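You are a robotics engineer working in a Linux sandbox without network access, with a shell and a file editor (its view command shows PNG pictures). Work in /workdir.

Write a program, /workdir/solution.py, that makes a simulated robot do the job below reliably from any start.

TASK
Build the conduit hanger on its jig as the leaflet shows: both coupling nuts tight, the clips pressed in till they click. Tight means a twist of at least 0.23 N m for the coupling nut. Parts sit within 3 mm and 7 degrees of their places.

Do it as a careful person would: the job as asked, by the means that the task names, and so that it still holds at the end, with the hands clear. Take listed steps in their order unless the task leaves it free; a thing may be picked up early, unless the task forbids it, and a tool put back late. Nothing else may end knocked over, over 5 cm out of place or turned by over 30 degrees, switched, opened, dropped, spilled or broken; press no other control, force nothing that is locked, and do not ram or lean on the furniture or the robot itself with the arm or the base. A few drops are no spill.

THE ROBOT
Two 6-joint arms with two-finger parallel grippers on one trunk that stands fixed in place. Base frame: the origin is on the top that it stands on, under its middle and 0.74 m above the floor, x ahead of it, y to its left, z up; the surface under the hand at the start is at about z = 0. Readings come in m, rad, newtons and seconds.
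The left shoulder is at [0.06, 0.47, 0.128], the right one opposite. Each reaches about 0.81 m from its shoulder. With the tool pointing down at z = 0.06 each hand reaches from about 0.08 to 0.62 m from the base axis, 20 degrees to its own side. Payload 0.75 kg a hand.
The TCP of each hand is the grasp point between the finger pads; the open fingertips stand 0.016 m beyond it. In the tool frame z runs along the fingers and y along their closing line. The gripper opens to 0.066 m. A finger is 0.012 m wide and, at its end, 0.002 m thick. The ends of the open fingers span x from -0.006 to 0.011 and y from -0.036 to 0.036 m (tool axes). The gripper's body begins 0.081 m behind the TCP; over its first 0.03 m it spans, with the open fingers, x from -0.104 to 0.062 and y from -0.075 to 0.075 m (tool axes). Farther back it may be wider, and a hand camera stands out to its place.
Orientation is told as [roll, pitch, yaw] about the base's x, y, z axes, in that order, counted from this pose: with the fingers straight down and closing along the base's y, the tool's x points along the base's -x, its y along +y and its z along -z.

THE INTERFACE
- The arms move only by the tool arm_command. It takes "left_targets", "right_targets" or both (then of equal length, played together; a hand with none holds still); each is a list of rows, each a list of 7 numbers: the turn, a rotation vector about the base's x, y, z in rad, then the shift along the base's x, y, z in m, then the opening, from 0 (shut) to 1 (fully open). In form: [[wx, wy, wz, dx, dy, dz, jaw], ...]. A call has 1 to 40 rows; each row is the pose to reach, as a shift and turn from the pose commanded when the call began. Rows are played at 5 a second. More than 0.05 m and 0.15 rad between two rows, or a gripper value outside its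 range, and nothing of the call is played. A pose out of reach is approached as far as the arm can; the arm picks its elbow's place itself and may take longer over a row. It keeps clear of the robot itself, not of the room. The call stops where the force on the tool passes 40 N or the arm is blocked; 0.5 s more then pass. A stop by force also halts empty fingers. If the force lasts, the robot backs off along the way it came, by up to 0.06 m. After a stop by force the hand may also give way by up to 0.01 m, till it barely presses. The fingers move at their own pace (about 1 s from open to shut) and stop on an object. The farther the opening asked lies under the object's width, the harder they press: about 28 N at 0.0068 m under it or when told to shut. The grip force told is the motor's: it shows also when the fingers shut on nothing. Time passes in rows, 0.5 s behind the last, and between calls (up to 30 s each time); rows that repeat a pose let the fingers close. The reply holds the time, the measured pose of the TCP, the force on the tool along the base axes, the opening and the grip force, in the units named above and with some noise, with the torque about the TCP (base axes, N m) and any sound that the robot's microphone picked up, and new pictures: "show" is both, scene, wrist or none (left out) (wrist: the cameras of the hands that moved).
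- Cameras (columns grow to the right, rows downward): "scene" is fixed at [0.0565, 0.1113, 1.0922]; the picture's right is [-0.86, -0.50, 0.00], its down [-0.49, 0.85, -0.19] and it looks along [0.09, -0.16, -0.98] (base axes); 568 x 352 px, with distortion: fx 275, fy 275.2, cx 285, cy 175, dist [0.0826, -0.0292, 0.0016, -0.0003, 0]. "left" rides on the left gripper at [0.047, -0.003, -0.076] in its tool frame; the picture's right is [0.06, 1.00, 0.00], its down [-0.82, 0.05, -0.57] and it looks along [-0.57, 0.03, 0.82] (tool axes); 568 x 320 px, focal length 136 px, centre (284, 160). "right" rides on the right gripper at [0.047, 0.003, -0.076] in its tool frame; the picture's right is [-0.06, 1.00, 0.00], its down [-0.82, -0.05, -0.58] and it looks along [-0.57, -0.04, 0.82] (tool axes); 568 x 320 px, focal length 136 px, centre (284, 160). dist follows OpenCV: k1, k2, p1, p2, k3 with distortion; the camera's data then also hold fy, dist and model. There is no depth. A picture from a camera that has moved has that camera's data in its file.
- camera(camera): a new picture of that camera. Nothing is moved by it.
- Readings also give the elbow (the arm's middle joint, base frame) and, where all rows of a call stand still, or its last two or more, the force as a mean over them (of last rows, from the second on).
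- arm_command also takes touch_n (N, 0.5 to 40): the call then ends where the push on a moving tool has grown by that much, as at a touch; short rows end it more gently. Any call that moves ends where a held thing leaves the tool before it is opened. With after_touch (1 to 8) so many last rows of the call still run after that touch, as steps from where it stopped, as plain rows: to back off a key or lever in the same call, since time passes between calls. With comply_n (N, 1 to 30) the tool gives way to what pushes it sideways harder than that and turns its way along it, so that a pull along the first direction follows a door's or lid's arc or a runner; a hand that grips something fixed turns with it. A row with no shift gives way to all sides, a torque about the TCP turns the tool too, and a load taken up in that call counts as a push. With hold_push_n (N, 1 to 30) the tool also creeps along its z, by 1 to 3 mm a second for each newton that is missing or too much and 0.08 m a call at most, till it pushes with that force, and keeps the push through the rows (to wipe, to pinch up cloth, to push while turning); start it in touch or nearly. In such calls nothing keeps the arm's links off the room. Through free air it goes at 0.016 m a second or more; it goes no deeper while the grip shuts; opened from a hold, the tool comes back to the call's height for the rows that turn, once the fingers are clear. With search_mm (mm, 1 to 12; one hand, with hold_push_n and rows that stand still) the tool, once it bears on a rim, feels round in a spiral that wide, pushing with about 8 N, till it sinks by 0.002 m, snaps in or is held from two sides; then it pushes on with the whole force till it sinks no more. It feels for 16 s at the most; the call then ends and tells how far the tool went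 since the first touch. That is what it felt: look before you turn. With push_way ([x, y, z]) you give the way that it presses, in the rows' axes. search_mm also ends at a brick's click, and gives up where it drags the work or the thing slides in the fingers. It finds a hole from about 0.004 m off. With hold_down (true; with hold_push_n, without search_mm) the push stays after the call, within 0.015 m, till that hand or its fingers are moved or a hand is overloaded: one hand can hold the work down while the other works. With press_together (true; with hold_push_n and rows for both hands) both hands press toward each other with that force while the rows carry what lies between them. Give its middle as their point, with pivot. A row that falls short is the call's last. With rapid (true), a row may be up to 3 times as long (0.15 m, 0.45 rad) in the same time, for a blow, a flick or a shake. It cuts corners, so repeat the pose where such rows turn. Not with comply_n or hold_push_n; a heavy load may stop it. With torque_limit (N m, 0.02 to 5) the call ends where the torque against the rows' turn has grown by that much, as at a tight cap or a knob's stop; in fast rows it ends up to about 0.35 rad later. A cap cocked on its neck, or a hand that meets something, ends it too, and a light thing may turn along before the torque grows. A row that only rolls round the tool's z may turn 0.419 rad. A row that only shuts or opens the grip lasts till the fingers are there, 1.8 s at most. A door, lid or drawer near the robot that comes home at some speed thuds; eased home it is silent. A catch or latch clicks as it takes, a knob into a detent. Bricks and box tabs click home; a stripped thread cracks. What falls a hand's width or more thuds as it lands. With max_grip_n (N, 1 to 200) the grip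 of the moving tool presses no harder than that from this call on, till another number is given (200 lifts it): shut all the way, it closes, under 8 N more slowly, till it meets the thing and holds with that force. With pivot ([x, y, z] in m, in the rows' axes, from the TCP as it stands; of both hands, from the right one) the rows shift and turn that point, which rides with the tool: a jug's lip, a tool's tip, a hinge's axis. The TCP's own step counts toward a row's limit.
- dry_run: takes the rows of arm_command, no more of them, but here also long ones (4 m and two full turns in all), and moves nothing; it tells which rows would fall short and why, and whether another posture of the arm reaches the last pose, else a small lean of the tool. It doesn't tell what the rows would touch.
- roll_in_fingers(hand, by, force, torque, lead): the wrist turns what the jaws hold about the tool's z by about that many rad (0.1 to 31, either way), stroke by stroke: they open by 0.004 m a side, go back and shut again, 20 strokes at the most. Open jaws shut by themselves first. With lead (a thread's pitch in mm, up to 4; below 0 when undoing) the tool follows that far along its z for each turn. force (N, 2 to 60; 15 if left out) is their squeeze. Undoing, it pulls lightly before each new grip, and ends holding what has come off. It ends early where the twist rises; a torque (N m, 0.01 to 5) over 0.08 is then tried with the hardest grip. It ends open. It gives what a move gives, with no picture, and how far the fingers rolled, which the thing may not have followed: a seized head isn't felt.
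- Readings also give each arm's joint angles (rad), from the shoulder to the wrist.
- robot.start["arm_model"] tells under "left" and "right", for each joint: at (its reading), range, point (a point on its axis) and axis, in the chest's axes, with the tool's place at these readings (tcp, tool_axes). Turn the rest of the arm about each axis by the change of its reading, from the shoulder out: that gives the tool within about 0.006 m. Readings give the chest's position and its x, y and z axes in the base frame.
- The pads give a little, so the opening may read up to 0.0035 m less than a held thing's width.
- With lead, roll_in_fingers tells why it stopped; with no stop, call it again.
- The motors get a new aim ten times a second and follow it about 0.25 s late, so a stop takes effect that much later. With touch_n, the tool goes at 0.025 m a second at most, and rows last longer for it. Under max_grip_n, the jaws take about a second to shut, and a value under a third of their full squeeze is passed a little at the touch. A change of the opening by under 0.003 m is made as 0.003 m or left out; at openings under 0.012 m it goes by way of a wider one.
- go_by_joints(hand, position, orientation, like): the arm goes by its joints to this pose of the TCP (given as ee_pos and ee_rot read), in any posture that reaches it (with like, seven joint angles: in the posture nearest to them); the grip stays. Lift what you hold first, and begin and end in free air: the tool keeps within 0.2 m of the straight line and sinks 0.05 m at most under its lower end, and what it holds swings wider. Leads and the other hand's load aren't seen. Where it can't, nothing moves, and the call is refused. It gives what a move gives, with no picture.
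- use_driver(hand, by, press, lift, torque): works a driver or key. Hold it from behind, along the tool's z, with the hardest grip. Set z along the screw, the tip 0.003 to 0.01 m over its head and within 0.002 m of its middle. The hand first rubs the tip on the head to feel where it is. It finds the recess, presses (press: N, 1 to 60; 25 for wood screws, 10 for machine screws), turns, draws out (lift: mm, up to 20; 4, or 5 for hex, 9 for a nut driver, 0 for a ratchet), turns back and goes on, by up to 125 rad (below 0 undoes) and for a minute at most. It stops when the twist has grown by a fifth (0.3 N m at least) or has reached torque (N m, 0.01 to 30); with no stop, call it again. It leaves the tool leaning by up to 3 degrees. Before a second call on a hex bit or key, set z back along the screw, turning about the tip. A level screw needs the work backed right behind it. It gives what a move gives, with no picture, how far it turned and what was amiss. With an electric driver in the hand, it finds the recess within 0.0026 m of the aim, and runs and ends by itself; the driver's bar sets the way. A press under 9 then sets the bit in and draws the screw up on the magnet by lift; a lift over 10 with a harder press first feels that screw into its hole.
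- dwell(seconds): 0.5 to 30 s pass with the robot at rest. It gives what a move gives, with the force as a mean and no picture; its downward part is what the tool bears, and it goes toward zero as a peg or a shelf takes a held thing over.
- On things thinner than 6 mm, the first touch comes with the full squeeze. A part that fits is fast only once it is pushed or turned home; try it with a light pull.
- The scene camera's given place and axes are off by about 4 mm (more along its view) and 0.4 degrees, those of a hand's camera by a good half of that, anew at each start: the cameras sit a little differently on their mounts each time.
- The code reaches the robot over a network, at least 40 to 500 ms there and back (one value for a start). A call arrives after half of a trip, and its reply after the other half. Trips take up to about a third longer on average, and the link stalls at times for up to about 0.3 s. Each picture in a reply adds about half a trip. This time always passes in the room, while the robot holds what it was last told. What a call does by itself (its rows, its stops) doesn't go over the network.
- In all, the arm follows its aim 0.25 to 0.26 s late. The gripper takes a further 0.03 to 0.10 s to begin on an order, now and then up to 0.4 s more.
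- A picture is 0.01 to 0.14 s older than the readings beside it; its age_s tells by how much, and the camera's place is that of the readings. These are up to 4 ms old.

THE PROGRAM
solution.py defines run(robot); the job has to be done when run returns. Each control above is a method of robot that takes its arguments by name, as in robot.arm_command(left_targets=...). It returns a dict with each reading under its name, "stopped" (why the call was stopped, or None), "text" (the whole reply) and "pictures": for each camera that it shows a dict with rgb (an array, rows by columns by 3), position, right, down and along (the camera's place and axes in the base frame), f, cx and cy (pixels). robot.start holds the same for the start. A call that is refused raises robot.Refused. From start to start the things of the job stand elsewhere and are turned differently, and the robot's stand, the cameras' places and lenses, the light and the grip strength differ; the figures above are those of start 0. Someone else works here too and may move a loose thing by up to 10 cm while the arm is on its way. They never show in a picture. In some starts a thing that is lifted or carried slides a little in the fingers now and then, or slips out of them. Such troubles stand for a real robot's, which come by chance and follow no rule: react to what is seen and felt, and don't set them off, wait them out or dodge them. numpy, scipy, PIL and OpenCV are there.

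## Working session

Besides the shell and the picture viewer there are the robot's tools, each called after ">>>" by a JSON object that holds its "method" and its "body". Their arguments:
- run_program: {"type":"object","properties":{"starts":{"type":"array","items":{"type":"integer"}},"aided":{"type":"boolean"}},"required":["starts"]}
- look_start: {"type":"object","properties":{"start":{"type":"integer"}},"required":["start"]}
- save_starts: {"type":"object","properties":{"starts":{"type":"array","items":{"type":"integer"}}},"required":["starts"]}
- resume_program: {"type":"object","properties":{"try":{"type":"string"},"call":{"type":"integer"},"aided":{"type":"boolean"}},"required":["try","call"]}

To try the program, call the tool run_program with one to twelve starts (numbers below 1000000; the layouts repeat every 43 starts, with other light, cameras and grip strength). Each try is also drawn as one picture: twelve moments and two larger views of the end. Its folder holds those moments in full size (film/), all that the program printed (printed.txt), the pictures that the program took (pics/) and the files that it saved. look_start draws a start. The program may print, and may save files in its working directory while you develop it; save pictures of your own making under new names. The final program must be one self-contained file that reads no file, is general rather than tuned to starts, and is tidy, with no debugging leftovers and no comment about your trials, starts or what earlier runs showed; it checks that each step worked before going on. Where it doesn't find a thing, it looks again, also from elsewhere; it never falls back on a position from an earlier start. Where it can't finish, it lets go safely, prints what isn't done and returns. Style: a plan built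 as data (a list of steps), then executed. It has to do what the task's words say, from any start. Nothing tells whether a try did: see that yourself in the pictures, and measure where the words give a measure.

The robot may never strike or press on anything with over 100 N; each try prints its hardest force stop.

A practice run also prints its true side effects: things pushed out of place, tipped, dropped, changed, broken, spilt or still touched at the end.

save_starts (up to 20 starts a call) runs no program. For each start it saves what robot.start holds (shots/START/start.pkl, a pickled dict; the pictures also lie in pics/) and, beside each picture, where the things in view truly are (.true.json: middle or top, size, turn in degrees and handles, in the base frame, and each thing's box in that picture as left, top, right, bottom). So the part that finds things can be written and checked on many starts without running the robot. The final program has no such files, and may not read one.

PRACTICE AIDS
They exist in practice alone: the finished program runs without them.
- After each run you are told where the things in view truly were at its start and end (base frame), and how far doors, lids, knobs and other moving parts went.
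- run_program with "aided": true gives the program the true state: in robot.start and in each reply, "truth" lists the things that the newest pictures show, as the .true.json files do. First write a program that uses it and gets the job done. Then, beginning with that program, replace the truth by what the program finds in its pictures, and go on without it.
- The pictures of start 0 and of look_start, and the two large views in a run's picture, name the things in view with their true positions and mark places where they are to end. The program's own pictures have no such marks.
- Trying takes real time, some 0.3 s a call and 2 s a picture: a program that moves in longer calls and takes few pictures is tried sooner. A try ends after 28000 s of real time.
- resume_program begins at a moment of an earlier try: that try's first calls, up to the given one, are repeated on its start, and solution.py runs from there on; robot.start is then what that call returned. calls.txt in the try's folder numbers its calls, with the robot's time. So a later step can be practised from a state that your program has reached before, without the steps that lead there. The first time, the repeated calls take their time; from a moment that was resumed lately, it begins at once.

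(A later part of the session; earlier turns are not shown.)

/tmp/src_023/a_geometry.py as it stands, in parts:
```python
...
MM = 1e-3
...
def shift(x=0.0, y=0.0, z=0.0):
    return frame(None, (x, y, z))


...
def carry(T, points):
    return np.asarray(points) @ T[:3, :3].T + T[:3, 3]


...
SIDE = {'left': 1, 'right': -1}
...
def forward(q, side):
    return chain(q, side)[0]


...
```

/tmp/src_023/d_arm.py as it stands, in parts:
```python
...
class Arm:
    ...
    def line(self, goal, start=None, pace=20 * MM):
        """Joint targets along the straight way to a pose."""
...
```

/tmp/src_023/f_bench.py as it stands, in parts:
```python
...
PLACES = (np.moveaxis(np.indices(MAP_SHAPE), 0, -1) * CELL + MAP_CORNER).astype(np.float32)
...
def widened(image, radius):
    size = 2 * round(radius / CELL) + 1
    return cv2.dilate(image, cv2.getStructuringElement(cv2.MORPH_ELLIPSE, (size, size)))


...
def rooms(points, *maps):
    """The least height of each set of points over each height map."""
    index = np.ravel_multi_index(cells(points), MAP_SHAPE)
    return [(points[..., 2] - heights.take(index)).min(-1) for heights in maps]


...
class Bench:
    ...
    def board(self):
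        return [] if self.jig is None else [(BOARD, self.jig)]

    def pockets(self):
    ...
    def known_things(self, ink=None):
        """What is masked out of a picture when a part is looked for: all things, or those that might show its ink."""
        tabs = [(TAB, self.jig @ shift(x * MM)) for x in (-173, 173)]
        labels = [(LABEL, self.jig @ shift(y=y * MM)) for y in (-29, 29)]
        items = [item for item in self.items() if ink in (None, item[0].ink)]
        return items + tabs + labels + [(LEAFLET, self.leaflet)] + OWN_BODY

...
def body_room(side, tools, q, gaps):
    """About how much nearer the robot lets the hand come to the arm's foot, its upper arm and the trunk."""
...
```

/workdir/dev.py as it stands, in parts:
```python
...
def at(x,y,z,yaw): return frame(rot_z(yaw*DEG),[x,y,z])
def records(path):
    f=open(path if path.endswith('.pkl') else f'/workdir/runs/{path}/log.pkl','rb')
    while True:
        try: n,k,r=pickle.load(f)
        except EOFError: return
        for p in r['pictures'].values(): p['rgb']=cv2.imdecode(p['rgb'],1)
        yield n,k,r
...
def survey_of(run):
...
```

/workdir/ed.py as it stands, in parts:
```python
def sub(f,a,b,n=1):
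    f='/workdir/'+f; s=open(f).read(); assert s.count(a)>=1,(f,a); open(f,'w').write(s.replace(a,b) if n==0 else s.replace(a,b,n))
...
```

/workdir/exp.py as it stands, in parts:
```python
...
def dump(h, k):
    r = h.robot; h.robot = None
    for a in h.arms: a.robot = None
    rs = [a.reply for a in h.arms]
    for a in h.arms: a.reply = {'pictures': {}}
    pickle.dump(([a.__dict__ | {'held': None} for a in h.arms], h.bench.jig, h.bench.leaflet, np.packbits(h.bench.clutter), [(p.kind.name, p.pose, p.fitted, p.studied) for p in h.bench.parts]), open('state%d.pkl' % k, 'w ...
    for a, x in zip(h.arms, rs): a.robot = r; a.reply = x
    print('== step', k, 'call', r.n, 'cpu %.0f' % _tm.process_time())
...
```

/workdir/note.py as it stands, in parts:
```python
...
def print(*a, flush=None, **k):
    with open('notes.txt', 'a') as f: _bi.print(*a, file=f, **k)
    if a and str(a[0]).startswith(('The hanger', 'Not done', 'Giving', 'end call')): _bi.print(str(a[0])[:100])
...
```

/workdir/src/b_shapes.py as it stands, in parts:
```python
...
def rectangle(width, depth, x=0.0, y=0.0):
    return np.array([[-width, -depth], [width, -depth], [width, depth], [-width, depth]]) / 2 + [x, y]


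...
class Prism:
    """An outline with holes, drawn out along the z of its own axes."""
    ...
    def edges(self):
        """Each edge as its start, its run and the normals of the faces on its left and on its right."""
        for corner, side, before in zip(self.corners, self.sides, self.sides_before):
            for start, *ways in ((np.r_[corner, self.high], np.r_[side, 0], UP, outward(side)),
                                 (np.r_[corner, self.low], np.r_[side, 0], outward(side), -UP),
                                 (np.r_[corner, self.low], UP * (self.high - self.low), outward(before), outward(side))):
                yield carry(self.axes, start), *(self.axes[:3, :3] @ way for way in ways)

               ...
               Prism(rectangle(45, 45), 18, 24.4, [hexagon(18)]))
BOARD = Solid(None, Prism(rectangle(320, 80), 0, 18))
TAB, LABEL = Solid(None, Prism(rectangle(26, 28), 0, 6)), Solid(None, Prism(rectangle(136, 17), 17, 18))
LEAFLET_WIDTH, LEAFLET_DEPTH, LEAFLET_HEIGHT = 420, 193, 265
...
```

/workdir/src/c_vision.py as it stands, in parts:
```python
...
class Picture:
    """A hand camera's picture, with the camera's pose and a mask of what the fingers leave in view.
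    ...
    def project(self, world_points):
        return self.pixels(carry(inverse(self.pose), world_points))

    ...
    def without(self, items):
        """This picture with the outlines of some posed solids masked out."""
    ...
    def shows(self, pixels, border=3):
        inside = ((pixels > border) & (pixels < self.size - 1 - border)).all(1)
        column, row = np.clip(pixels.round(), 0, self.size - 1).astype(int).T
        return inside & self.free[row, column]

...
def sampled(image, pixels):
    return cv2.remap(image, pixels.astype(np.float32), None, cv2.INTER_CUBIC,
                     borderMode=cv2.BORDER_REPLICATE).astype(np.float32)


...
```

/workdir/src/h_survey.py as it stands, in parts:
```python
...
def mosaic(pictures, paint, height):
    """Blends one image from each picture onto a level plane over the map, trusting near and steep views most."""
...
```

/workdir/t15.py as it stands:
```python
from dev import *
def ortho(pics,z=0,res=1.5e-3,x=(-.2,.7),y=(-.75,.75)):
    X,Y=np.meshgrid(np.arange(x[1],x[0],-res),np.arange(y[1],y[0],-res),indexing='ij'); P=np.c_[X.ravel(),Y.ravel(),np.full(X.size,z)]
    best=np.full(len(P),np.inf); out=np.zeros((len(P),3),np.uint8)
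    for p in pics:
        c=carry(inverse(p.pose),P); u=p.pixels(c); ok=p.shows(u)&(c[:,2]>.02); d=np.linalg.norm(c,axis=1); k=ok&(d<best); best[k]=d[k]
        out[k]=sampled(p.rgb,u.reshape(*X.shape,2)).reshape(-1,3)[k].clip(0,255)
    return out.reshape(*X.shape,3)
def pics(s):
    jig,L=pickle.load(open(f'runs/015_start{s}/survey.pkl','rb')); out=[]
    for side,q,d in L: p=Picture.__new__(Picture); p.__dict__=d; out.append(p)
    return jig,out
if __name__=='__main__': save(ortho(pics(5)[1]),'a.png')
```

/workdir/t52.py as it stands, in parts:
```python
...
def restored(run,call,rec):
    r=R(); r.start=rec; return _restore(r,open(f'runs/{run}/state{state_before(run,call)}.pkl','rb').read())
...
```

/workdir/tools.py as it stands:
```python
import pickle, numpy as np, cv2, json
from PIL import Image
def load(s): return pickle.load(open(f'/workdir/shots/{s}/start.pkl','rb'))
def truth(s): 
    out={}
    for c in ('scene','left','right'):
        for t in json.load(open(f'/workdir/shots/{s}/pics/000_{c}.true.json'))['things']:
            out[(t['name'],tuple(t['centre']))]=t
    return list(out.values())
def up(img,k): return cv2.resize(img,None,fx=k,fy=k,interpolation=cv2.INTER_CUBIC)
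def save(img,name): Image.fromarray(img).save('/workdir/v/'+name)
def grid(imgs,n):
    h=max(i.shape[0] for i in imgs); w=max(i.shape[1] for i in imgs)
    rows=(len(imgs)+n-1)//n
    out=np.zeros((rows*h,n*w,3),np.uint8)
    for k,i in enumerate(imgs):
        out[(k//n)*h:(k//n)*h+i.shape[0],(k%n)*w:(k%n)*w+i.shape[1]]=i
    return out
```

View /workdir/v/a.png

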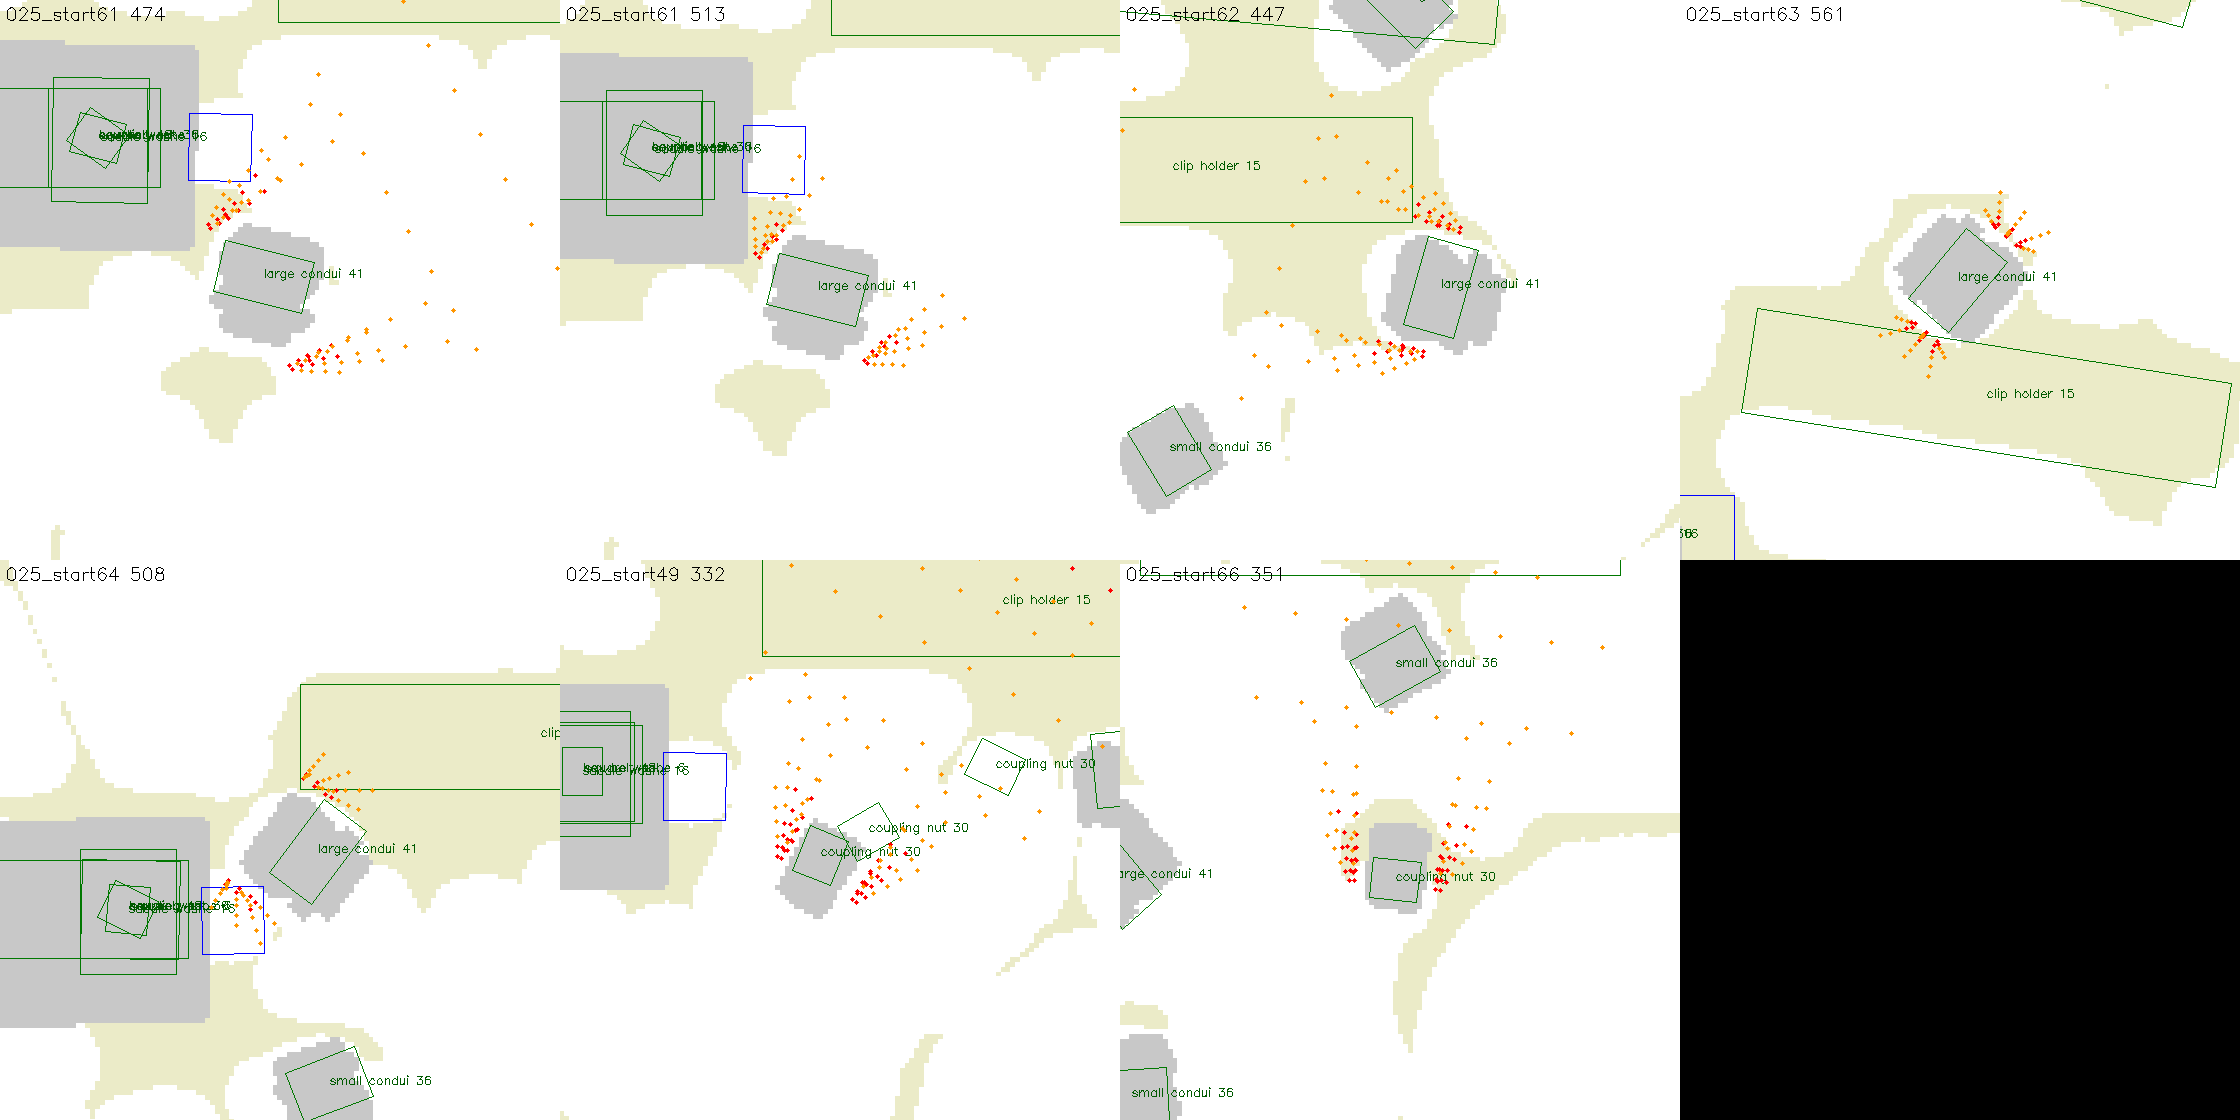

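```bash
cd /workdir && cat > t53.py <<'E'
from dev import *
from t52 import restored
import glob
# body room statistics: commanded aims vs. 'would meet the body'
out=[]
for run in sorted(glob.glob('runs/025*')+glob.glob('runs/023*')):
    run=run[5:]; prev=None
    for i,(n,k,r) in enumerate(records(run)):
        if n=='arm_command' and 'refused' not in r:
            side=[s for s in SIDE if s+'_targets' in k][0]
            flip=-SIDE[side]; q=np.array(r[side+'_joint angles'])[[0,1,3,4,5,6]]*[flip,1,1,flip,1,flip]
            T=forward(q,side); room=body_room(side,T[None],q[None],r[side+'_finger_gap'])[0]
            bad="robot's body" in r['text']
            if room<0.02 or bad: out.append((run,i,side,room*1e3,bad,r[side+'_finger_gap'],q))
pickle.dump(out,open('/tmp/rooms.pkl','wb'))
print('bad',[(o[0][9:],o[1],round(o[3],1)) for o in out if o[4]])
print('ok',np.sort([o[3] for o in out if not o[4]])[:80].round(0))
E
time python t53.py; cat src/c_vision.py
```

```text
bad [('45', 321, np.float64(20.9)), ('55', 581, np.float64(1.4)), ('49', 589, np.float64(10.0)), ('49', 596, np.float64(7.2)), ('49', 602, np.float64(2.8)), ('59', 485, np.float64(1.9)), ('66', 356, np.float64(15.9)), ('66', 364, np.float64(9.5)), ('66', 369, np.float64(16.6)), ('66', 376, np.float64(11.7)), ('66', 381, np.float64(12.5)), ('67', 512, np.float64(5.3)), ('67', 518, np.float64(10.1))]
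ok [-6.0 -6.0 -4.0 -4.0 -4.0 -3.0 -2.0 -2.0 -1.0 -0.0 1.0 1.0 1.0 2.0 3.0 3.0 5.0 5.0 5.0 6.0 6.0 7.0 7.0 7.0 8.0 8.0 9.0 9.0 9.0 9.0 9.0 9.0 10 10 10 10 11 11 11 11 12 12 12 12 12 12 12 12 12 12 12 12 13 13 13 13 13 13 13 13 13 13 13 13 13 14 14 14 14
 14 14 14 14 14 14 14 14 15 15 15]


# ---------------------------------------------------------------- pictures

FINGER_OUTLINE = np.array([[0, -1, 18], [10, -1, 16], [10, -3, 16], [20, -28, -37], [27, -8, -45], [27, -60, -45],
                           [29, -200, -52], [0, -200, -70], [-13, -5, -71], [-22, -6, -57]]) * MM


def soft(x):
    return 1 / (1 + np.exp(-np.clip(x, -20, 20)))


INKS = {
    'green': lambda red, blue, light: soft((-red - 0.33) / 0.06) * soft((0.4 - blue) / 0.08),
    'blue': lambda red, blue, light: soft((blue - 0.55) / 0.08) * soft((-red - 0.2) / 0.08),
    'orange': lambda red, blue, light: soft((red - 0.32 + 0.05 * np.minimum(light, 0)) / 0.05),
    'yellow': lambda red, blue, light: (soft((-blue - 0.42 + 0.55 * np.minimum(light, 0.3)) / 0.07)
                                        * soft((0.24 - red) / 0.04)),
    'dark': lambda red, blue, light: (np.maximum(soft((-light - 0.4) / 0.08) * soft((blue - red - 0.1) / 0.05),
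                                                 soft((-light - 1.4) / 0.15))
                                      * soft((red + 0.38) / 0.05) * soft((0.4 - red) / 0.05)),
    'metal': lambda red, blue, light: (soft((blue - red - 0.17) / 0.04) * soft((red + 0.36) / 0.05)
                                       * soft((0.5 - blue) / 0.05) * soft((light + 1) / 0.15)),
}


class Picture:
    """A hand camera's picture, with the camera's pose and a mask of what the fingers leave in view.

    Colours are judged against the table's wood. How warm that looks to this camera is given, or else is taken from
    the picture itself, which then has to show mostly wood.
    """

    def __init__(self, shot, q, tool, mount, gap, warmth=None):
        self.rgb, self.focal, self.middle = shot['rgb'], shot['f'], np.array([shot['cx'], shot['cy']]) - 0.5
        self.size = np.array(self.rgb.shape[1::-1])
        self.q, self.pose = q, tool @ mount
        fingers = np.zeros(self.rgb.shape[:2], np.uint8)
        for way in (1, -1):
            corners = self.pixels(carry(inverse(mount), (FINGER_OUTLINE - [0, gap / 2, 0]) * [1, way, 1]))
            for patch in ([0, 1, 2, 3, 4, 9], [4, 5, 6, 7, 8, 9]):
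                cv2.fillConvexPoly(fingers, cv2.convexHull(corners[patch].round().astype(np.int32)), 1)
        self.free = cv2.dilate(fingers, cv2.getStructuringElement(cv2.MORPH_ELLIPSE, (7, 7))) == 0
        colours = self.rgb[:170:2, ::2][self.free[:170:2, ::2]] + 8.0
        colours = colours[colours[:, 1] >= 0.5 * np.percentile(colours[:, 1], 80)]
        warmths = np.log(colours[:, 0] / colours[:, 2])
        self.warmth = np.median(warmths) if warmth is None else warmth
        wooden = (warmths > self.warmth - 0.15) & (warmths < self.warmth + 0.28)
        self.wood = np.median(colours[wooden] if wooden.any() else colours, 0).astype(np.float32)
        self.inks = {}

    def pixels(self, points):
        return points[..., :2] / np.maximum(points[..., 2:], 1e-3) * self.focal + self.middle

    def project(self, world_points):
        return self.pixels(carry(inverse(self.pose), world_points))

    def rays(self, pixels):
        return np.c_[(pixels - self.middle) / self.focal, np.ones(len(pixels))]

    def without(self, items):
        """This picture with the outlines of some posed solids masked out."""
        hidden = np.zeros(self.free.shape, np.uint8)
        for solid, pose in items:
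            points = carry(inverse(self.pose) @ pose, solid.points[::3])
            pixels = self.pixels(points[points[:, 2] > 0.01])
            if len(pixels):
                cv2.fillConvexPoly(hidden, cv2.convexHull(pixels.round().astype(np.int32)), 1)
        rest = copy.copy(self)
        rest.free = self.free & (cv2.dilate(hidden, np.ones((5, 5), np.uint8)) == 0)
        return rest

    def shows(self, pixels, border=3):
        inside = ((pixels > border) & (pixels < self.size - 1 - border)).all(1)
        column, row = np.clip(pixels.round(), 0, self.size - 1).astype(int).T
        return inside & self.free[row, column]

    def tints(self):
        """Redness, blueness and lightness as log ratios to the table's wood."""
        logs = np.log((cv2.GaussianBlur(self.rgb.astype(np.float32), (0, 0), 0.6) + 8) / self.wood)
        return logs[..., 0] - logs[..., 1], logs[..., 2] - logs[..., 1], logs[..., 1]

    def edges(self):
        logs = np.log(cv2.GaussianBlur(self.rgb.astype(np.float32), (0, 0), 1.0) + 20)
        return np.sqrt(sum(cv2.Sobel(logs, -1, *way) ** 2 for way in ((1, 0), (0, 1))).mean(2)) / 8

    def ink(self, name):
        if name not in self.inks:
            self.inks[name] = (INKS[name](*self.tints()) * 255).astype(np.uint8)
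        return self.inks[name]


def sampled(image, pixels):
    return cv2.remap(image, pixels.astype(np.float32), None, cv2.INTER_CUBIC,
                     borderMode=cv2.BORDER_REPLICATE).astype(np.float32)


def first_hits(items, rays):
    """Distances along camera rays to solids posed in the camera's axes."""
    first = np.full(len(rays), np.inf)
    for solid, pose in items:
        back = inverse(pose)
        first = np.minimum(first, solid.hit(back[:3, 3], rays @ back[:3, :3].T))
    return first


def gleaming(normals, to_eye, up):
    """Whether shiny faces look grey: they do where they mirror what is above, else they take the table's colour."""
    facing = (normals * to_eye).sum(1, keepdims=True)
    return (facing[:, 0] > 0) & ((2 * facing * normals - to_eye) @ up > 0)


def visible_edges(picture, item, scene, spacing=2.0):
    """Edge points of one solid in the camera's axes, their normals in the picture, and the side that has its ink."""
    solid, pose = item
    to_eye, up = inverse(pose)[:3, 3] - solid.points, (picture.pose @ pose)[2, :3]
    faces1, faces2 = (to_eye * solid.n1).sum(1) > 0, (to_eye * solid.n2).sum(1) > 0
    points = carry(pose, solid.points)
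    pixels = picture.pixels(points)
    runs = picture.pixels(points + solid.runs @ pose[:3, :3].T) - pixels
    span = np.linalg.norm(runs, axis=1)
    keep = np.nonzero(((faces1 != faces2) | (faces1 & solid.sharp)) & (points[:, 2] > 0.02)
                      & (solid.rank < span / spacing) & picture.shows(pixels))[0]
    keep = keep[first_hits(scene, points[keep]) > 1 - 0.5 * MM / np.linalg.norm(points[keep], axis=1)]
    normals = runs[keep, ::-1] * [1, -1] / span[keep, None]
    before, after = (np.isfinite(first_hits([item], picture.rays(pixels[keep] + way * normals))) for way in (-0.8, 0.8))
    left, right = (gleaming(faces[keep], to_eye[keep], up) for faces in (solid.n1, solid.n2))
    return points[keep], normals, np.where(solid.shiny[keep], 1.0 * right - left, 1.0 * before - after)


class Evidence:
    """For each visible edge point of some solids: how it moves with their pose, and the picture across it."""

    STEP = 0.5

    def __init__(self, pictures, members, pose, others, spread):
        found = []
        for picture in pictures:
            back = inverse(picture.pose)
            items = [(solid, back @ pose @ offset) for solid, offset in members]
            scene = items + [(solid, back @ place) for solid, place in others]
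            edges = [visible_edges(picture, item, scene) for item in items]
            points, normals, sides = (np.concatenate(column) for column in zip(*edges))
            if len(points) > 3:
                pull = np.c_[normals, -(normals * points[:, :2]).sum(1) / points[:, 2]] * picture.focal / points[:, 2:]
                pull = pull @ picture.pose[:3, :3].T
                slopes = np.c_[np.cross(carry(picture.pose, points) - pose[:3, 3], pull), pull]
                inks = np.concatenate([[solid.ink] * len(edge[0]) for (solid, _), edge in zip(members, edges)])
                found.append((picture, picture.pixels(points), normals, sides, inks, slopes))
        self.count = sum(len(entry[1]) for entry in found)
        if self.count:
            self.slopes = np.vstack([entry[5] for entry in found])
            self.outer = np.concatenate([entry[3] for entry in found]) != 0
            self.doubt = np.sqrt(np.percentile(((self.slopes @ spread) * self.slopes).sum(1), 90))
            self.reach = np.clip(np.ceil(2.5 * self.doubt), 2, 14)
            self.offsets = np.arange(-self.reach, self.reach + 0.1, self.STEP)
            columns = zip(*(self.profiles(*entry[:5]) for entry in found))
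            self.contrast, self.strength, self.weight = (np.concatenate(column) for column in columns)

    def profiles(self, picture, pixels, normals, sides, inks):
        offsets = np.arange(-self.reach - 1.5, self.reach + 1.6, self.STEP)
        lines = pixels[:, None] + normals[:, None] * offsets[:, None]
        along = (normals[:, ::-1] * [1, -1])[:, None]
        colours = sum(sampled(picture.rgb, lines + k * along) for k in (-1, 0, 1)) / 3
        contrast = np.linalg.norm(colours[:, 4:-2] - colours[:, 2:-4], axis=2)
        strength = contrast ** 2 / (contrast ** 2 + 18 ** 2)
        for name in set(inks):
            rows = (inks == name) & (sides != 0)
            if rows.any():
                ink = sampled(picture.ink(name), lines[rows]) / 255
                fall = (ink[:, :-6] - ink[:, 6:]) * sides[rows, None]
                strength[rows] *= np.clip(0.6 + fall, 0.3, 1) if name == 'metal' else np.clip(0.15 + fall, 0.05, 1)
        strength *= picture.shows(lines[:, 3:-3].reshape(-1, 2), 0).reshape(strength.shape)
        distance, index = cKDTree(pixels).query(pixels, 8, distance_upper_bound=3.2)
        index = index.clip(0, len(pixels) - 1)
        apart = abs(((pixels[index] - pixels[:, None]) * normals[:, None]).sum(2))
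        parallel = abs((normals[index] * normals[:, None]).sum(2)) > 0.9
        crowded = (np.isfinite(distance) & parallel & (apart > 0.5) & (apart < 2.2)).any(1)
        return contrast, strength, np.where(sides != 0, np.where(crowded, 0.5, 1.0), np.where(crowded, 0.05, 0.4))

    def search(self, home, spread, rng):
        """The step that lays most edge points on edges of the picture, by narrowing random trials."""
        stiffness, mean, cover = np.linalg.inv(spread), home, spread * 1.5
        rows = rng.permutation(self.count)[:300]
        for blur in (self.doubt / 2.5, self.doubt / 4, self.doubt / 8, 0.3, 0.2):
            gain = ndimage.gaussian_filter1d(self.strength[rows], max(blur, 0.2) / self.STEP, axis=1, mode='constant')
            gain = np.pad(gain * (self.weight[rows, None] * (1 + blur) * self.count / len(rows)), ((0, 0), (1, 1)))
            steps = mean + rng.normal(size=(700, 6)) @ np.linalg.cholesky(cover).T
            cells = ((steps @ self.slopes[rows].T + self.reach) / self.STEP + 1.5).astype(int).clip(0, gain.shape[1] - 1)
            merit = gain[np.arange(len(rows)), cells].sum(1) - (((steps - home) @ stiffness) * (steps - home)).sum(1)
            best = steps[np.argsort(-merit)[:25]]
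            mean, cover = best[:8].mean(0), np.cov(best.T) + 0.15 * cover
        return mean

    def settle(self, home, spread):
        """Least squares onto the nearest edges: the step, its information and the share of edges that agree."""
        c, rows = self.contrast, np.arange(self.count)
        peak = np.pad((c[:, 1:-1] >= c[:, :-2]) & (c[:, 1:-1] > c[:, 2:]), ((0, 0), (1, 1)))
        k = (self.strength * peak * np.exp(-0.5 * (self.offsets / 1.1) ** 2)).argmax(1).clip(1, c.shape[1] - 2)
        before, top, after = c[rows, k - 1], c[rows, k], c[rows, k + 1]
        seen = self.offsets[k] + self.STEP * np.clip((before - after) / np.minimum(2 * (before - 2 * top + after), -1e-6),
                                                     -0.5, 0.5)
        trust, stiffness, step = self.strength[rows, k] * peak[rows, k], np.linalg.inv(spread), np.zeros(6)
        for width in (1.0, 0.6, 0.45, 0.45):
            agree = trust / (1 + ((seen - self.slopes @ step) / width) ** 2)
            weights = agree * self.weight / 0.7 ** 2
            information = self.slopes.T @ (self.slopes * weights[:, None])
            step = np.linalg.solve(information + stiffness, self.slopes.T @ (weights * seen) + stiffness @ home)
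        return step, information, (agree * self.weight).sum() / self.weight.sum()


class Fit:
    """The pose of a rigid group of solids that best matches the pictures, near a guess with a given spread."""

    def __init__(self, pictures, members, guess, spread, others=()):
        self.pose, self.information, self.support, self.count = guess, np.zeros((6, 6)), 0.0, 0
        rng, window = np.random.default_rng(0), spread
        for stage in range(4):
            evidence = Evidence(pictures, members, self.pose, others, window)
            if evidence.count < 8:
                self.support = 0.0
                break
            home = step_to(guess, self.pose)
            if stage < 2 and evidence.doubt > 0.7:
                step = evidence.search(home if stage == 0 else np.zeros(6), window, rng)
                window = window * min(0.5, max(0.25, 0.6 / evidence.doubt)) ** 2
            else:
                step, self.information, self.support = evidence.settle(home, spread)
                self.count, window = evidence.count, window * 1e-2
            self.pose = nudged(self.pose, step)
        self.spread = np.linalg.inv(self.information + np.linalg.inv(spread))


def spread_of(tilt, turn, slide, rise):
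    """A covariance from doubts in degrees and millimetres."""
    return np.diag(np.r_[np.array([tilt, tilt, turn]) * DEG, np.array([slide, slide, rise]) * MM] ** 2)


def spread_about(spread, axes, pivot, point):
    """A covariance given in some axes and about a pivot, as one in the base's axes about another point."""
    lever = np.kron(np.eye(2), axes)
    lever[3:, :3] = np.cross(axes.T, point - pivot).T
    return lever @ spread @ lever.T


class Patch:
    """A square of a level plane as several pictures show it in one ink, to try silhouettes against."""

    def __init__(self, pictures, ink, centre, half, cell=MM):
        self.centre, self.cell, self.half = np.asarray(centre), cell, round(half / cell)
        steps = np.arange(-self.half, self.half + 1) * cell
        places = (self.centre + np.dstack([*np.meshgrid(steps, steps), np.zeros((len(steps),) * 2)])).reshape(-1, 3)
        self.views, self.shape = [], (fft.next_fast_len(len(steps), True),) * 2
        for picture in pictures:
            pixels = picture.project(places)
            shown = picture.shows(pixels).reshape(len(steps), -1).astype(np.float32)
            if shown.mean() > 0.1:
                inked = sampled(picture.ink(ink), pixels.reshape(*shown.shape, 2)) / 255
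                self.views.append((picture.pose[:3, 3], fft.rfft2(np.array([inked * shown, shown]), self.shape)))

    def silhouette(self, eye, items, half):
        mask = np.zeros((2 * half + 1,) * 2, np.uint8)
        for solid, pose in items:
            for prism in solid.prisms:
                rays = carry(pose, np.array(prism.rings)) - eye
                hits = eye + rays * (self.centre[2] - eye[2]) / np.minimum(rays[..., 2:], -1e-3)
                low, high = (((hits - self.centre)[..., :2] / self.cell + half) * 8).round().astype(np.int32)
                faces = [low, high, *np.stack([low, high, np.roll(high, 1, 0), np.roll(low, 1, 0)], 1)]
                inked = gleaming(prism.normals @ pose[:3, :3].T, -rays.mean((0, 1)), UP) | (not prism.shiny)
                for face in itertools.compress(faces, inked):
                    cv2.fillPoly(mask, [face], 1, shift=3)
        return mask

    def match(self, members, pose, reach):
        """The level shift of solids that best covers the ink and leaves a band around them bare: (merit, pose)."""
        steps = round(reach / self.cell)
        spectra = np.zeros((2, 2, self.shape[0], self.shape[1] // 2 + 1), np.complex64)
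        for eye, images in self.views:
            inside = self.silhouette(eye, [(solid, pose @ offset) for solid, offset in members], self.half - steps)
            band = cv2.dilate(inside, np.ones((2 * max(2, round(4 * MM / self.cell)) + 1,) * 2, np.uint8)) - inside
            spectra += fft.rfft2(np.float32([inside, band]), self.shape).conj()[:, None] * images
        (ink, area), (band_ink, band_area) = fft.irfft2(spectra, self.shape)[..., :2 * steps + 1, :2 * steps + 1]
        merit = 1.3 * ink / (area + 0.3 * area.max() + 1) - band_ink / (band_area + 1)
        row, column = np.array(np.unravel_index(merit.argmax(), merit.shape)) - steps
        return merit.max(), shift(column * self.cell, row * self.cell) @ pose
real	0m35.160s
user	0m31.200s
sys	0m3.928s
```

```bash
cd /workdir && grep -rh -m3 -i "dry" runs/01[0-5]*/printed.txt | head -5 | cut -c1-400; grep -n "dry_run" runs/*/solution.py | head -5 | cut -c1-300; cat t37.py | head -40; awk '/== step 8/{f=1} /== step 9/{f=0} f' runs/025_start66/notes.txt | grep -E "take" | cut -c1-120
```

```text
runs/010_start0/solution.py:77:            try: r=robot.dry_run(**{h+'_targets':[list(np.roll(dpose(t,a.aim),3))+[1] for t in Ts]}); tx=r['text']
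runs/010_start5/solution.py:77:            try: r=robot.dry_run(**{h+'_targets':[list(np.roll(dpose(t,a.aim),3))+[1] for t in Ts]}); tx=r['text']
runs/015_start0/solution.py:735:        try: r = robot.r.dry_run(**{a.side + '_targets': [[*step_to(P, home), 1 if len(out) % 2 else .5] for P in lead + Ts[:n]]})
runs/015_start14/solution.py:735:        try: r = robot.r.dry_run(**{a.side + '_targets': [[*step_to(P, home), 1 if len(out) % 2 else .5] for P in lead + Ts[:n]]})
runs/015_start23/solution.py:735:        try: r = robot.r.dry_run(**{a.side + '_targets': [[*step_to(P, home), 1 if len(out) % 2 else .5] for P in lead + Ts[:n]]})
"""offline check of spot_parts on stored surveys"""
import dev
from dev import *
from plan_test import NAMES
import t15,time
log=[]
dev.note=lambda *a,**k: log.append(a)
for run in sys.argv[1:]:
    s=int(run.split('start')[1]); t0=time.time(); log.clear()
    if run.startswith('015'):
        jig,pics=t15.pics(s)
        for p in pics: p.inks={}
        leaf=locate_leaflet(pics)
    else: pics,jig,leaf=survey_of(run); leaf=locate_leaflet(pics); print(log[-1],end=' ')
    S=Surveyor.__new__(Surveyor); S.bench=b=Bench(); b.jig=jig; b.stand_leaflet(leaf); S.spot_parts(pics)
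    T=[t for t in truth(s%43) if NAMES.get(t['name'],t['name']) in KINDS]; out=[]; false=[]
    for a in log:
        if a[0]==' spot':
            l,d=map(float,a[2].split()); dist=min([length(np.array(t['centre'][:2])*1e3-a[3][:2]) for t in T if NAMES.get(t['name'],t['name'])==a[1]] or [999])
            (out if dist<18 else false).append((round(l-d,2),a[1],a[3].round()))
    bad=[p.kind.name for p in b.parts if min([length(np.array(t['centre'][:2])-p.middle[:2]) for t in T if NAMES.get(t['name'],t['name'])==p.kind.name] or [9])>.018]
    print(run,len(b.parts),len(T),'bad',bad,'true low',[o[:2] for o in sorted(out,key=lambda o:o[0])[:3]],'false high',[(o[0],o[1],*map(int,o[2])) for o in sorted(false,key=lambda o:-o[0])[:2]],'%.0fs'%(time.time()-t0),flush=True)
 take right pitch -45 w 20  0.69 100 [3.3 0.8 0.2 0.1] {#351 stopped in row 6 (right hand): the force on the tool change
 take right pitch -30 w 20  0.71 106 [1.3 0.1 0.3 0.2] Trouble with the coupling nut at +125 mm: a pose was out of reach
 take right pitch 45 w 20  0.58 88 [-3.4 1.2 0.2 -0.3] short [0.0 -0.3 0.8] push 1 gap 18.5 N 33
 take right pitch -0 w 17 final 0.48 77 [6.3 -0.1 -0.8 0.1] short [-0.5 -0.5 0.4] push 3 gap 16.0 N 33
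```

```bash
cd /workdir && cat > t54.py <<'E'
from dev import *
from t52 import restored, state_before
import glob
def setup(run):
    ps,jig,leaf=survey_of(run); T={}
    for i,(n,k,r) in enumerate(records(run)):
        for t in r.get('truth',[]): T[t['name']]=t
        if i>=22: break
    h=restored(run,min(int(f.split('state')[1][:-4]) for f in glob.glob(f'runs/{run}/state*.pkl'))+1,r)
    return ps,h,T
if __name__=='__main__':
    ims=[];data={}
    for run in sorted(glob.glob('runs/025*')+glob.glob('runs/023*')):
        run=run[5:]
        try: ps,h,T=setup(run)
        except Exception as e: print(run,e); continue
        views=[p.without(h.bench.known_things()) for p in ps]
        e=mosaic(views,Picture.edges,13*MM); data[run]=(e,T,h.bench.jig)
    pickle.dump(data,open('/tmp/edges.pkl','wb'))
    for run in list(data)[10:16]:
        e,T,jig=data[run]; im=np.dstack([np.uint8(np.clip(e*2500,0,255))]*3)
        ims.append(im[170:460,130:720][::-1,::-1])
    save(grid(ims,3),'a.png')
E
time python t54.py
```

```text
real	0m17.122s
user	0m18.895s
sys	0m0.855s
```

View /workdir/v/a.png

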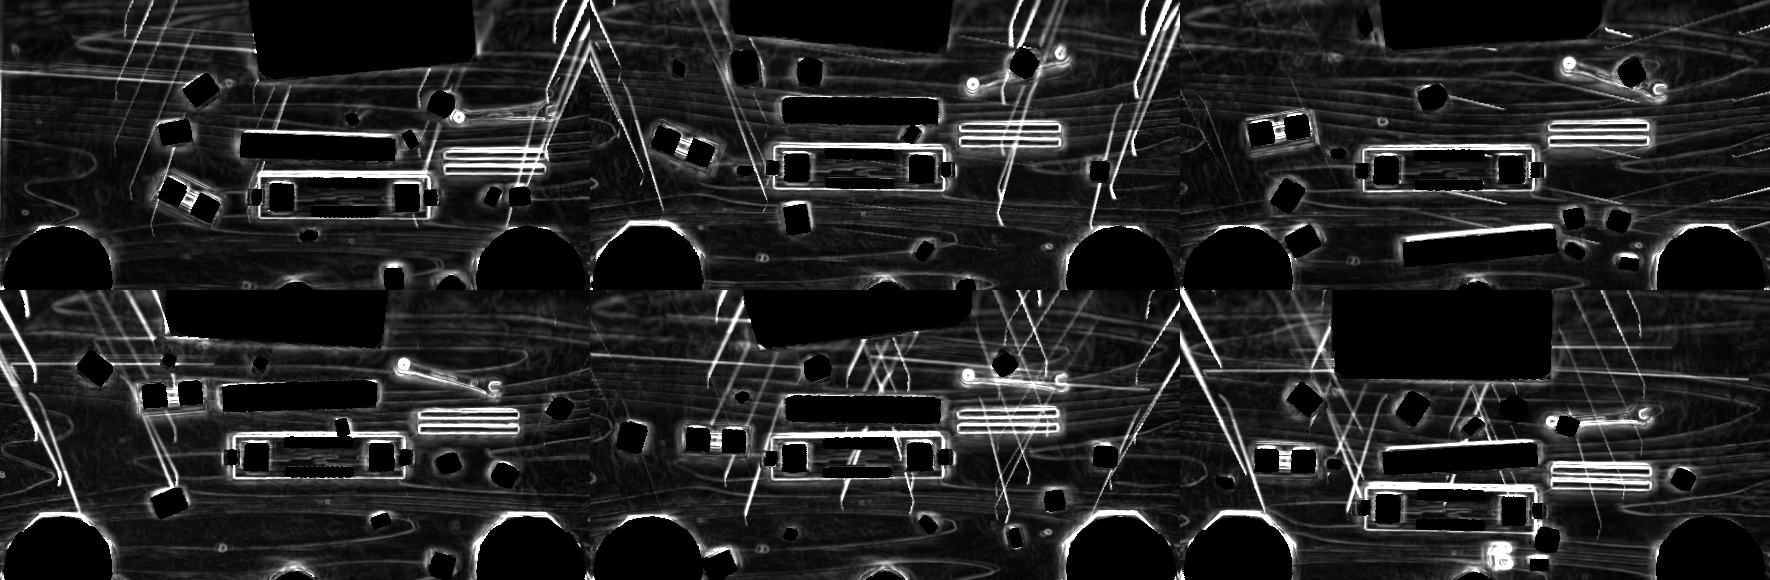

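```bash
cd /workdir && cat > t55.py <<'E'
from dev import *
from t54 import setup
import glob
ims=[]
for run in ['025_start57','025_start59','025_start61','025_start64']:
    ps,h,T=setup(run); jig=h.bench.jig
    for name,pose,z,(L,W) in [('jig',jig,18,(420,130)),('holder',at(*T['clip holder']['centre'][:2],0,T['clip holder']['yaw']),15,(420,130))]:
        g=np.stack(np.meshgrid(np.arange(-L,L)/2,np.arange(-W,W)/2),-1)*MM; P=carry(pose,np.dstack([g,np.full(g.shape[:2],z*MM)]).reshape(-1,3))
        tot=0;ws=1e-9
        for p in ps:
            px=p.project(P); d=np.linalg.norm(P-p.pose[:3,3],axis=1); w=(p.shows(px)/d**8).reshape(g.shape[:2])[...,None]
            tot=tot+w*sampled(p.rgb,px.reshape(*g.shape[:2],2)); ws=ws+w
        im=np.uint8(np.clip(tot/ws,0,255)).copy()
        for x in range(-200,201,10): cv2.line(im,(L+2*x,0),(L+2*x,14 if x%50 else 28),(255,0,0),1)
        for y in range(-60,61,10): cv2.line(im,(0,W+2*y),(14 if y%50 else 28,W+2*y),(255,0,0),1)
        ims.append(im)
    print(T.keys(),T.get('assembly jig'))
save(grid(ims,2),'a.png')
E
python t55.py
```

```text
dict_keys(['slotted strut', 'hex bolt', 'square washer', 'saddle washer', 'coupling nut', 'small conduit clip', 'large conduit clip', 'clip holder', 'spanner', 'conduit hanger leaflet', 'washer holder']) None
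dict_keys(['slotted strut', 'hex bolt', 'square washer', 'saddle washer', 'coupling nut', 'small conduit clip', 'large conduit clip', 'washer holder', 'conduit hanger leaflet', 'clip holder', 'spanner']) None
dict_keys(['slotted strut', 'hex bolt', 'square washer', 'saddle washer', 'coupling nut', 'small conduit clip', 'large conduit clip', 'spanner', 'clip holder', 'conduit hanger leaflet', 'washer holder']) None
dict_keys(['slotted strut', 'hex bolt', 'square washer', 'saddle washer', 'coupling nut', 'small conduit clip', 'large conduit clip', 'clip holder', 'spanner', 'washer holder', 'conduit hanger leaflet']) None
```

View /workdir/v/a.png

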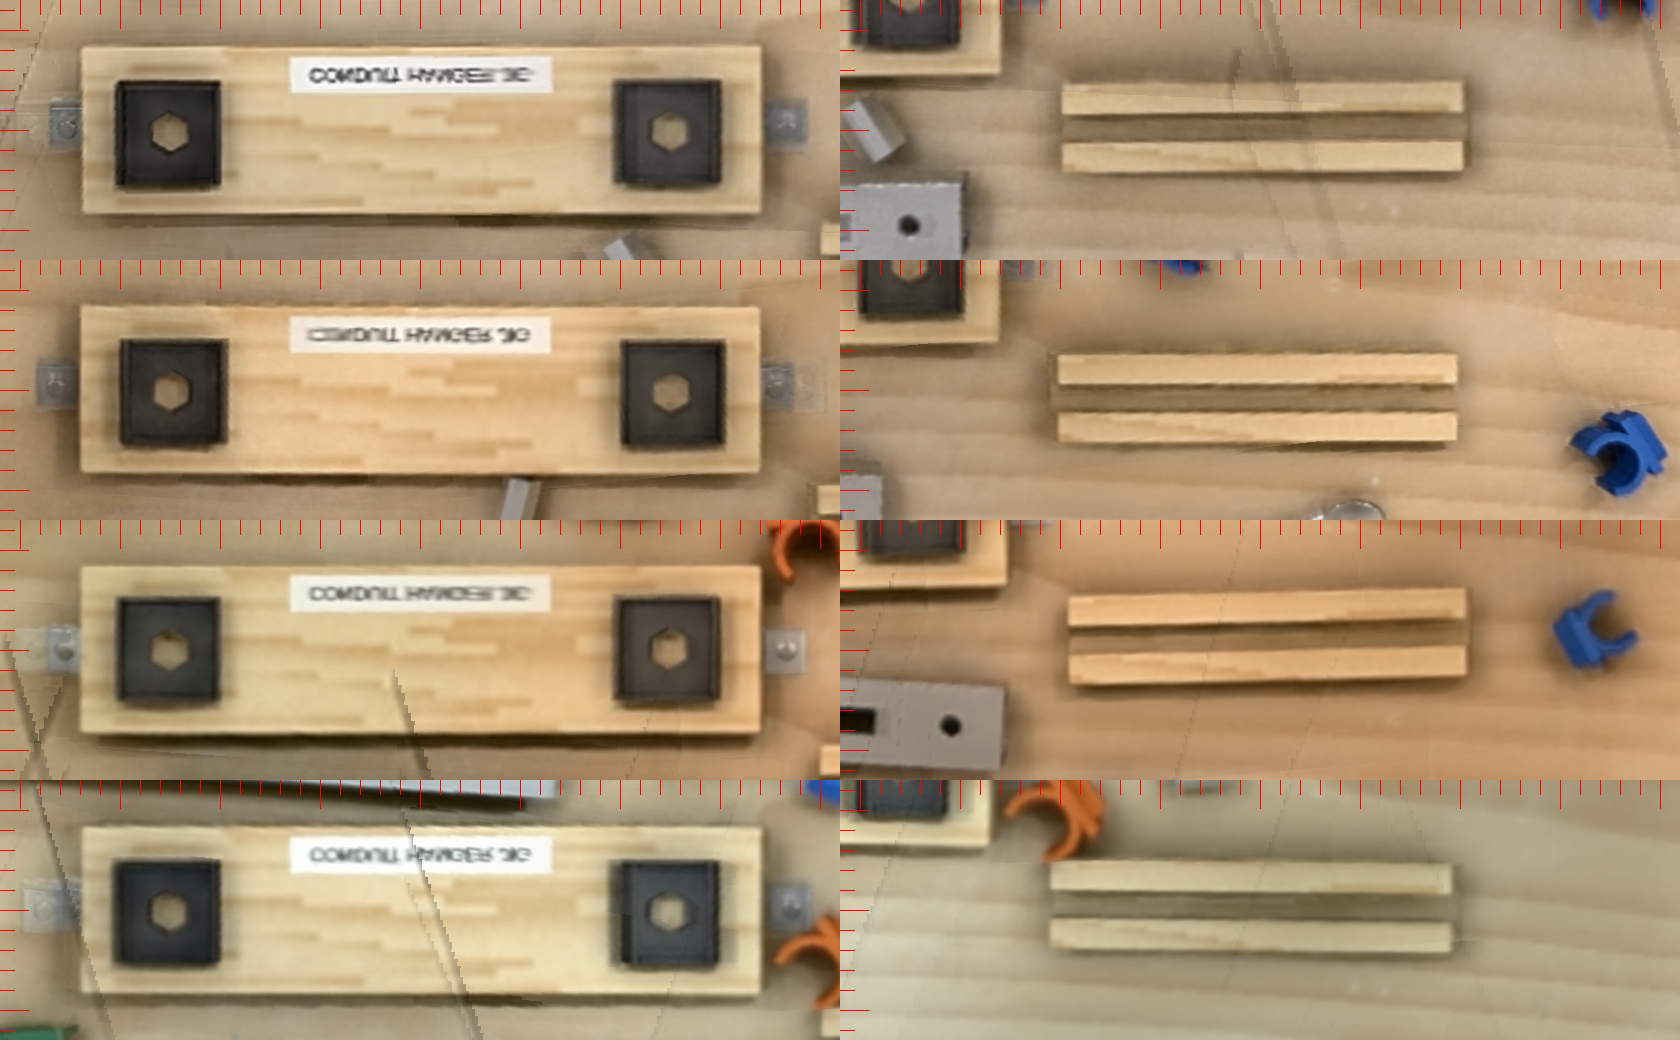

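```bash
cd /workdir && cp -r src /tmp/src_025 && cat ed.py && cat plan_test.py | head -60 && python - <<'E'
from ed import *
sub('src/b_shapes.py',"Prism(rectangle(320, 80), 0, 18)","Prism(rectangle(340, 83), 0, 18)")
sub('src/b_shapes.py',"Prism(rectangle(26, 28), 0, 6)","Prism(rectangle(26, 26), 0, 6)")
sub('src/f_bench.py',"""        return [] if self.jig is None else [(BOARD, self.jig)]
""","""        return [] if self.jig is None else [(BOARD, self.jig)] + [(TAB, self.jig @ shift(x * MM)) for x in (-182, 182)]
""")
sub('src/f_bench.py',"""        tabs = [(TAB, self.jig @ shift(x * MM)) for x in (-173, 173)]
""","")
sub('src/f_bench.py',"return items + tabs + labels +","return items + self.board()[1:] + labels +")
E
cat > t56.py <<'E'
from dev import *
from t54 import setup
import glob
def edges(p):
    return Picture.edges(p)
def clut(views,h=12,r=9,k=2,e0=0.02):
    vs=[]
    for p in views:
        p=copy.copy(p); p.free=cv2.erode(p.free.astype(np.uint8),np.ones((7,7),np.uint8))>0; vs.append(p)
    edges = mosaic(vs, Picture.edges, h * MM)
    busy = (edges > e0 + k * np.median(edges[abs(PLACES - [0.3, 0]).max(2) < 0.3])).astype(np.uint8)
    busy = cv2.morphologyEx(busy, cv2.MORPH_OPEN, np.ones((2, 2), np.uint8))
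    return edges,widened(1 - widened(busy, r * MM), (r+2) * MM) == 0
ims=[]
for run in ['025_start%d'%s for s in (57,58,59,60,61,62,63,64,65,66,67,49)]:
    ps,h,T=setup(run)
    e,c=clut([p.without(h.bench.known_things()+h.bench.board()) for p in ps],r=10)
    im=np.dstack([np.uint8(np.clip(e*2500,0,255))]*3); im[c]=im[c]*0.5+np.array([127,0,0])
    ims.append(im[170:460,130:720][::-1,::-1])
save(grid(ims,3),'a.png')
E
python t56.py
```

```text
def sub(f,a,b,n=1):
    f='/workdir/'+f; s=open(f).read(); assert s.count(a)>=1,(f,a); open(f,'w').write(s.replace(a,b) if n==0 else s.replace(a,b,n))
def between(f,a,b,new):
    f='/workdir/'+f; s=open(f).read(); i=s.index(a); j=s.index(b,i) if b else len(s); open(f,'w').write(s[:i]+new+s[j:])
from dev import *
import time
NAMES={'hex bolt':'bolt','slotted strut':'strut','small conduit clip':'small clip','large conduit clip':'large clip'}
class FakeArm(Arm):
    def __init__(s,side): s.side=side; s.errors=np.zeros(14); s.held=None; s.shunned=[]; s.gap=s.opening=.066; s.q=joints_for(tool_pose([.27,.45*SIDE[side],.22]),side)
def true_parts(T):
    out=[]
    for t in T:
        n=NAMES.get(t['name'],t['name'])
        if n in KINDS:
            k=KINDS[n]; lying=t['tilt']>45; yaw=t['yaw']*DEG+(np.pi/2 if lying else 0)
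            r=k.rests[1 if lying else 0]; out.append(Part(k,frame(rot_z(yaw),[*t['centre'][:2],max(0,t['centre'][2]-carry(r,k.solid.centre)[2]) if (lying or 'square' in n) else 0])@r))
    return out
def true_bench(s):
    T=truth(s); b=Bench(); b.parts=true_parts(T)
    for t in T:
        P=frame(rot_z(t['yaw']*DEG),t['centre'])
        if 'leaflet' in t['name']: b.stand_leaflet(P@frame(rot_z(np.pi/2)))
        if t['name'] in('spanner','clip holder'): b.clutter|=footprint(carry(P,np.c_[rectangle(*t['size'][:2]),np.zeros(4)]))
    return b

ST=[('bolt',-125,18),('bolt',125,18),('square washer',-125,27.1),('square washer',125,27.1),('strut',0,30.4),('saddle washer',-125,40.8),('saddle washer',125,40.8),('coupling nut',-125,60),('coupling nut',125,60),('small clip',-75,42.4),('large clip',-25,42.4),('large clip',25,42.4),('small clip',75,42.4)]
if __name__=='__main__':
  J=pickle.load(open('jigs.pkl','rb')); tot=0
  for s in eval(sys.argv[1]):
    b=true_bench(s); b.jig=frame(rot_z(J[s][2]*DEG),[*J[s][:2],0]); arms=[FakeArm(x) for x in SIDE]; out=[]; t0=time.time()
    for name,x,z in ST:
        goal=b.jig@shift(x*MM,0,z*MM); ps=[p for p in b.parts if p.kind.name==name and not p.fitted]
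        if not ps: out.append('?'); continue
        p=min(ps,key=lambda p:length(p.middle-goal[:3,3])); txt=''
        for n in range(6):
            try: tr=next_transfer(arms,b,p,[goal]+([goal@frame(rot_z(a*DEG)) for a in (20,40)] if p.kind.threaded else []))
            except Trouble as e: txt+='FAIL:%s(%.2f,%.2f)'%(name,*p.middle[:2]); break
            a=tr.arm; tot+=1; txt+=a.side[0].upper()+'*'*int(tr.skewed)
            try:
                T=tr.source@inverse(tr.grasp); a.gap=a.opening=tr.width+SPARE_GAP; route(a,Relief(b),T@shift(z=-BACK_OFF)); a.q=a.joints(shift(z=.03)@T); a.held=p; a.grasp=tr.grasp; a.gap=a.opening=tr.width
                T=tr.target@inverse(tr.grasp); route(a,Relief(b,p),shift(z=.05 if tr.final else .03)@T); a.q=a.joints(T@shift(z=-BACK_OFF))
            except Trouble as e: txt+='!way'
            a.held=None; p.pose=tr.target
            if tr.final: break
        p.pose=goal; p.fitted=True; out.append(txt)
    print(s,' '.join(out),'%.0fs'%(time.time()-t0),flush=True)
  print(tot)
```

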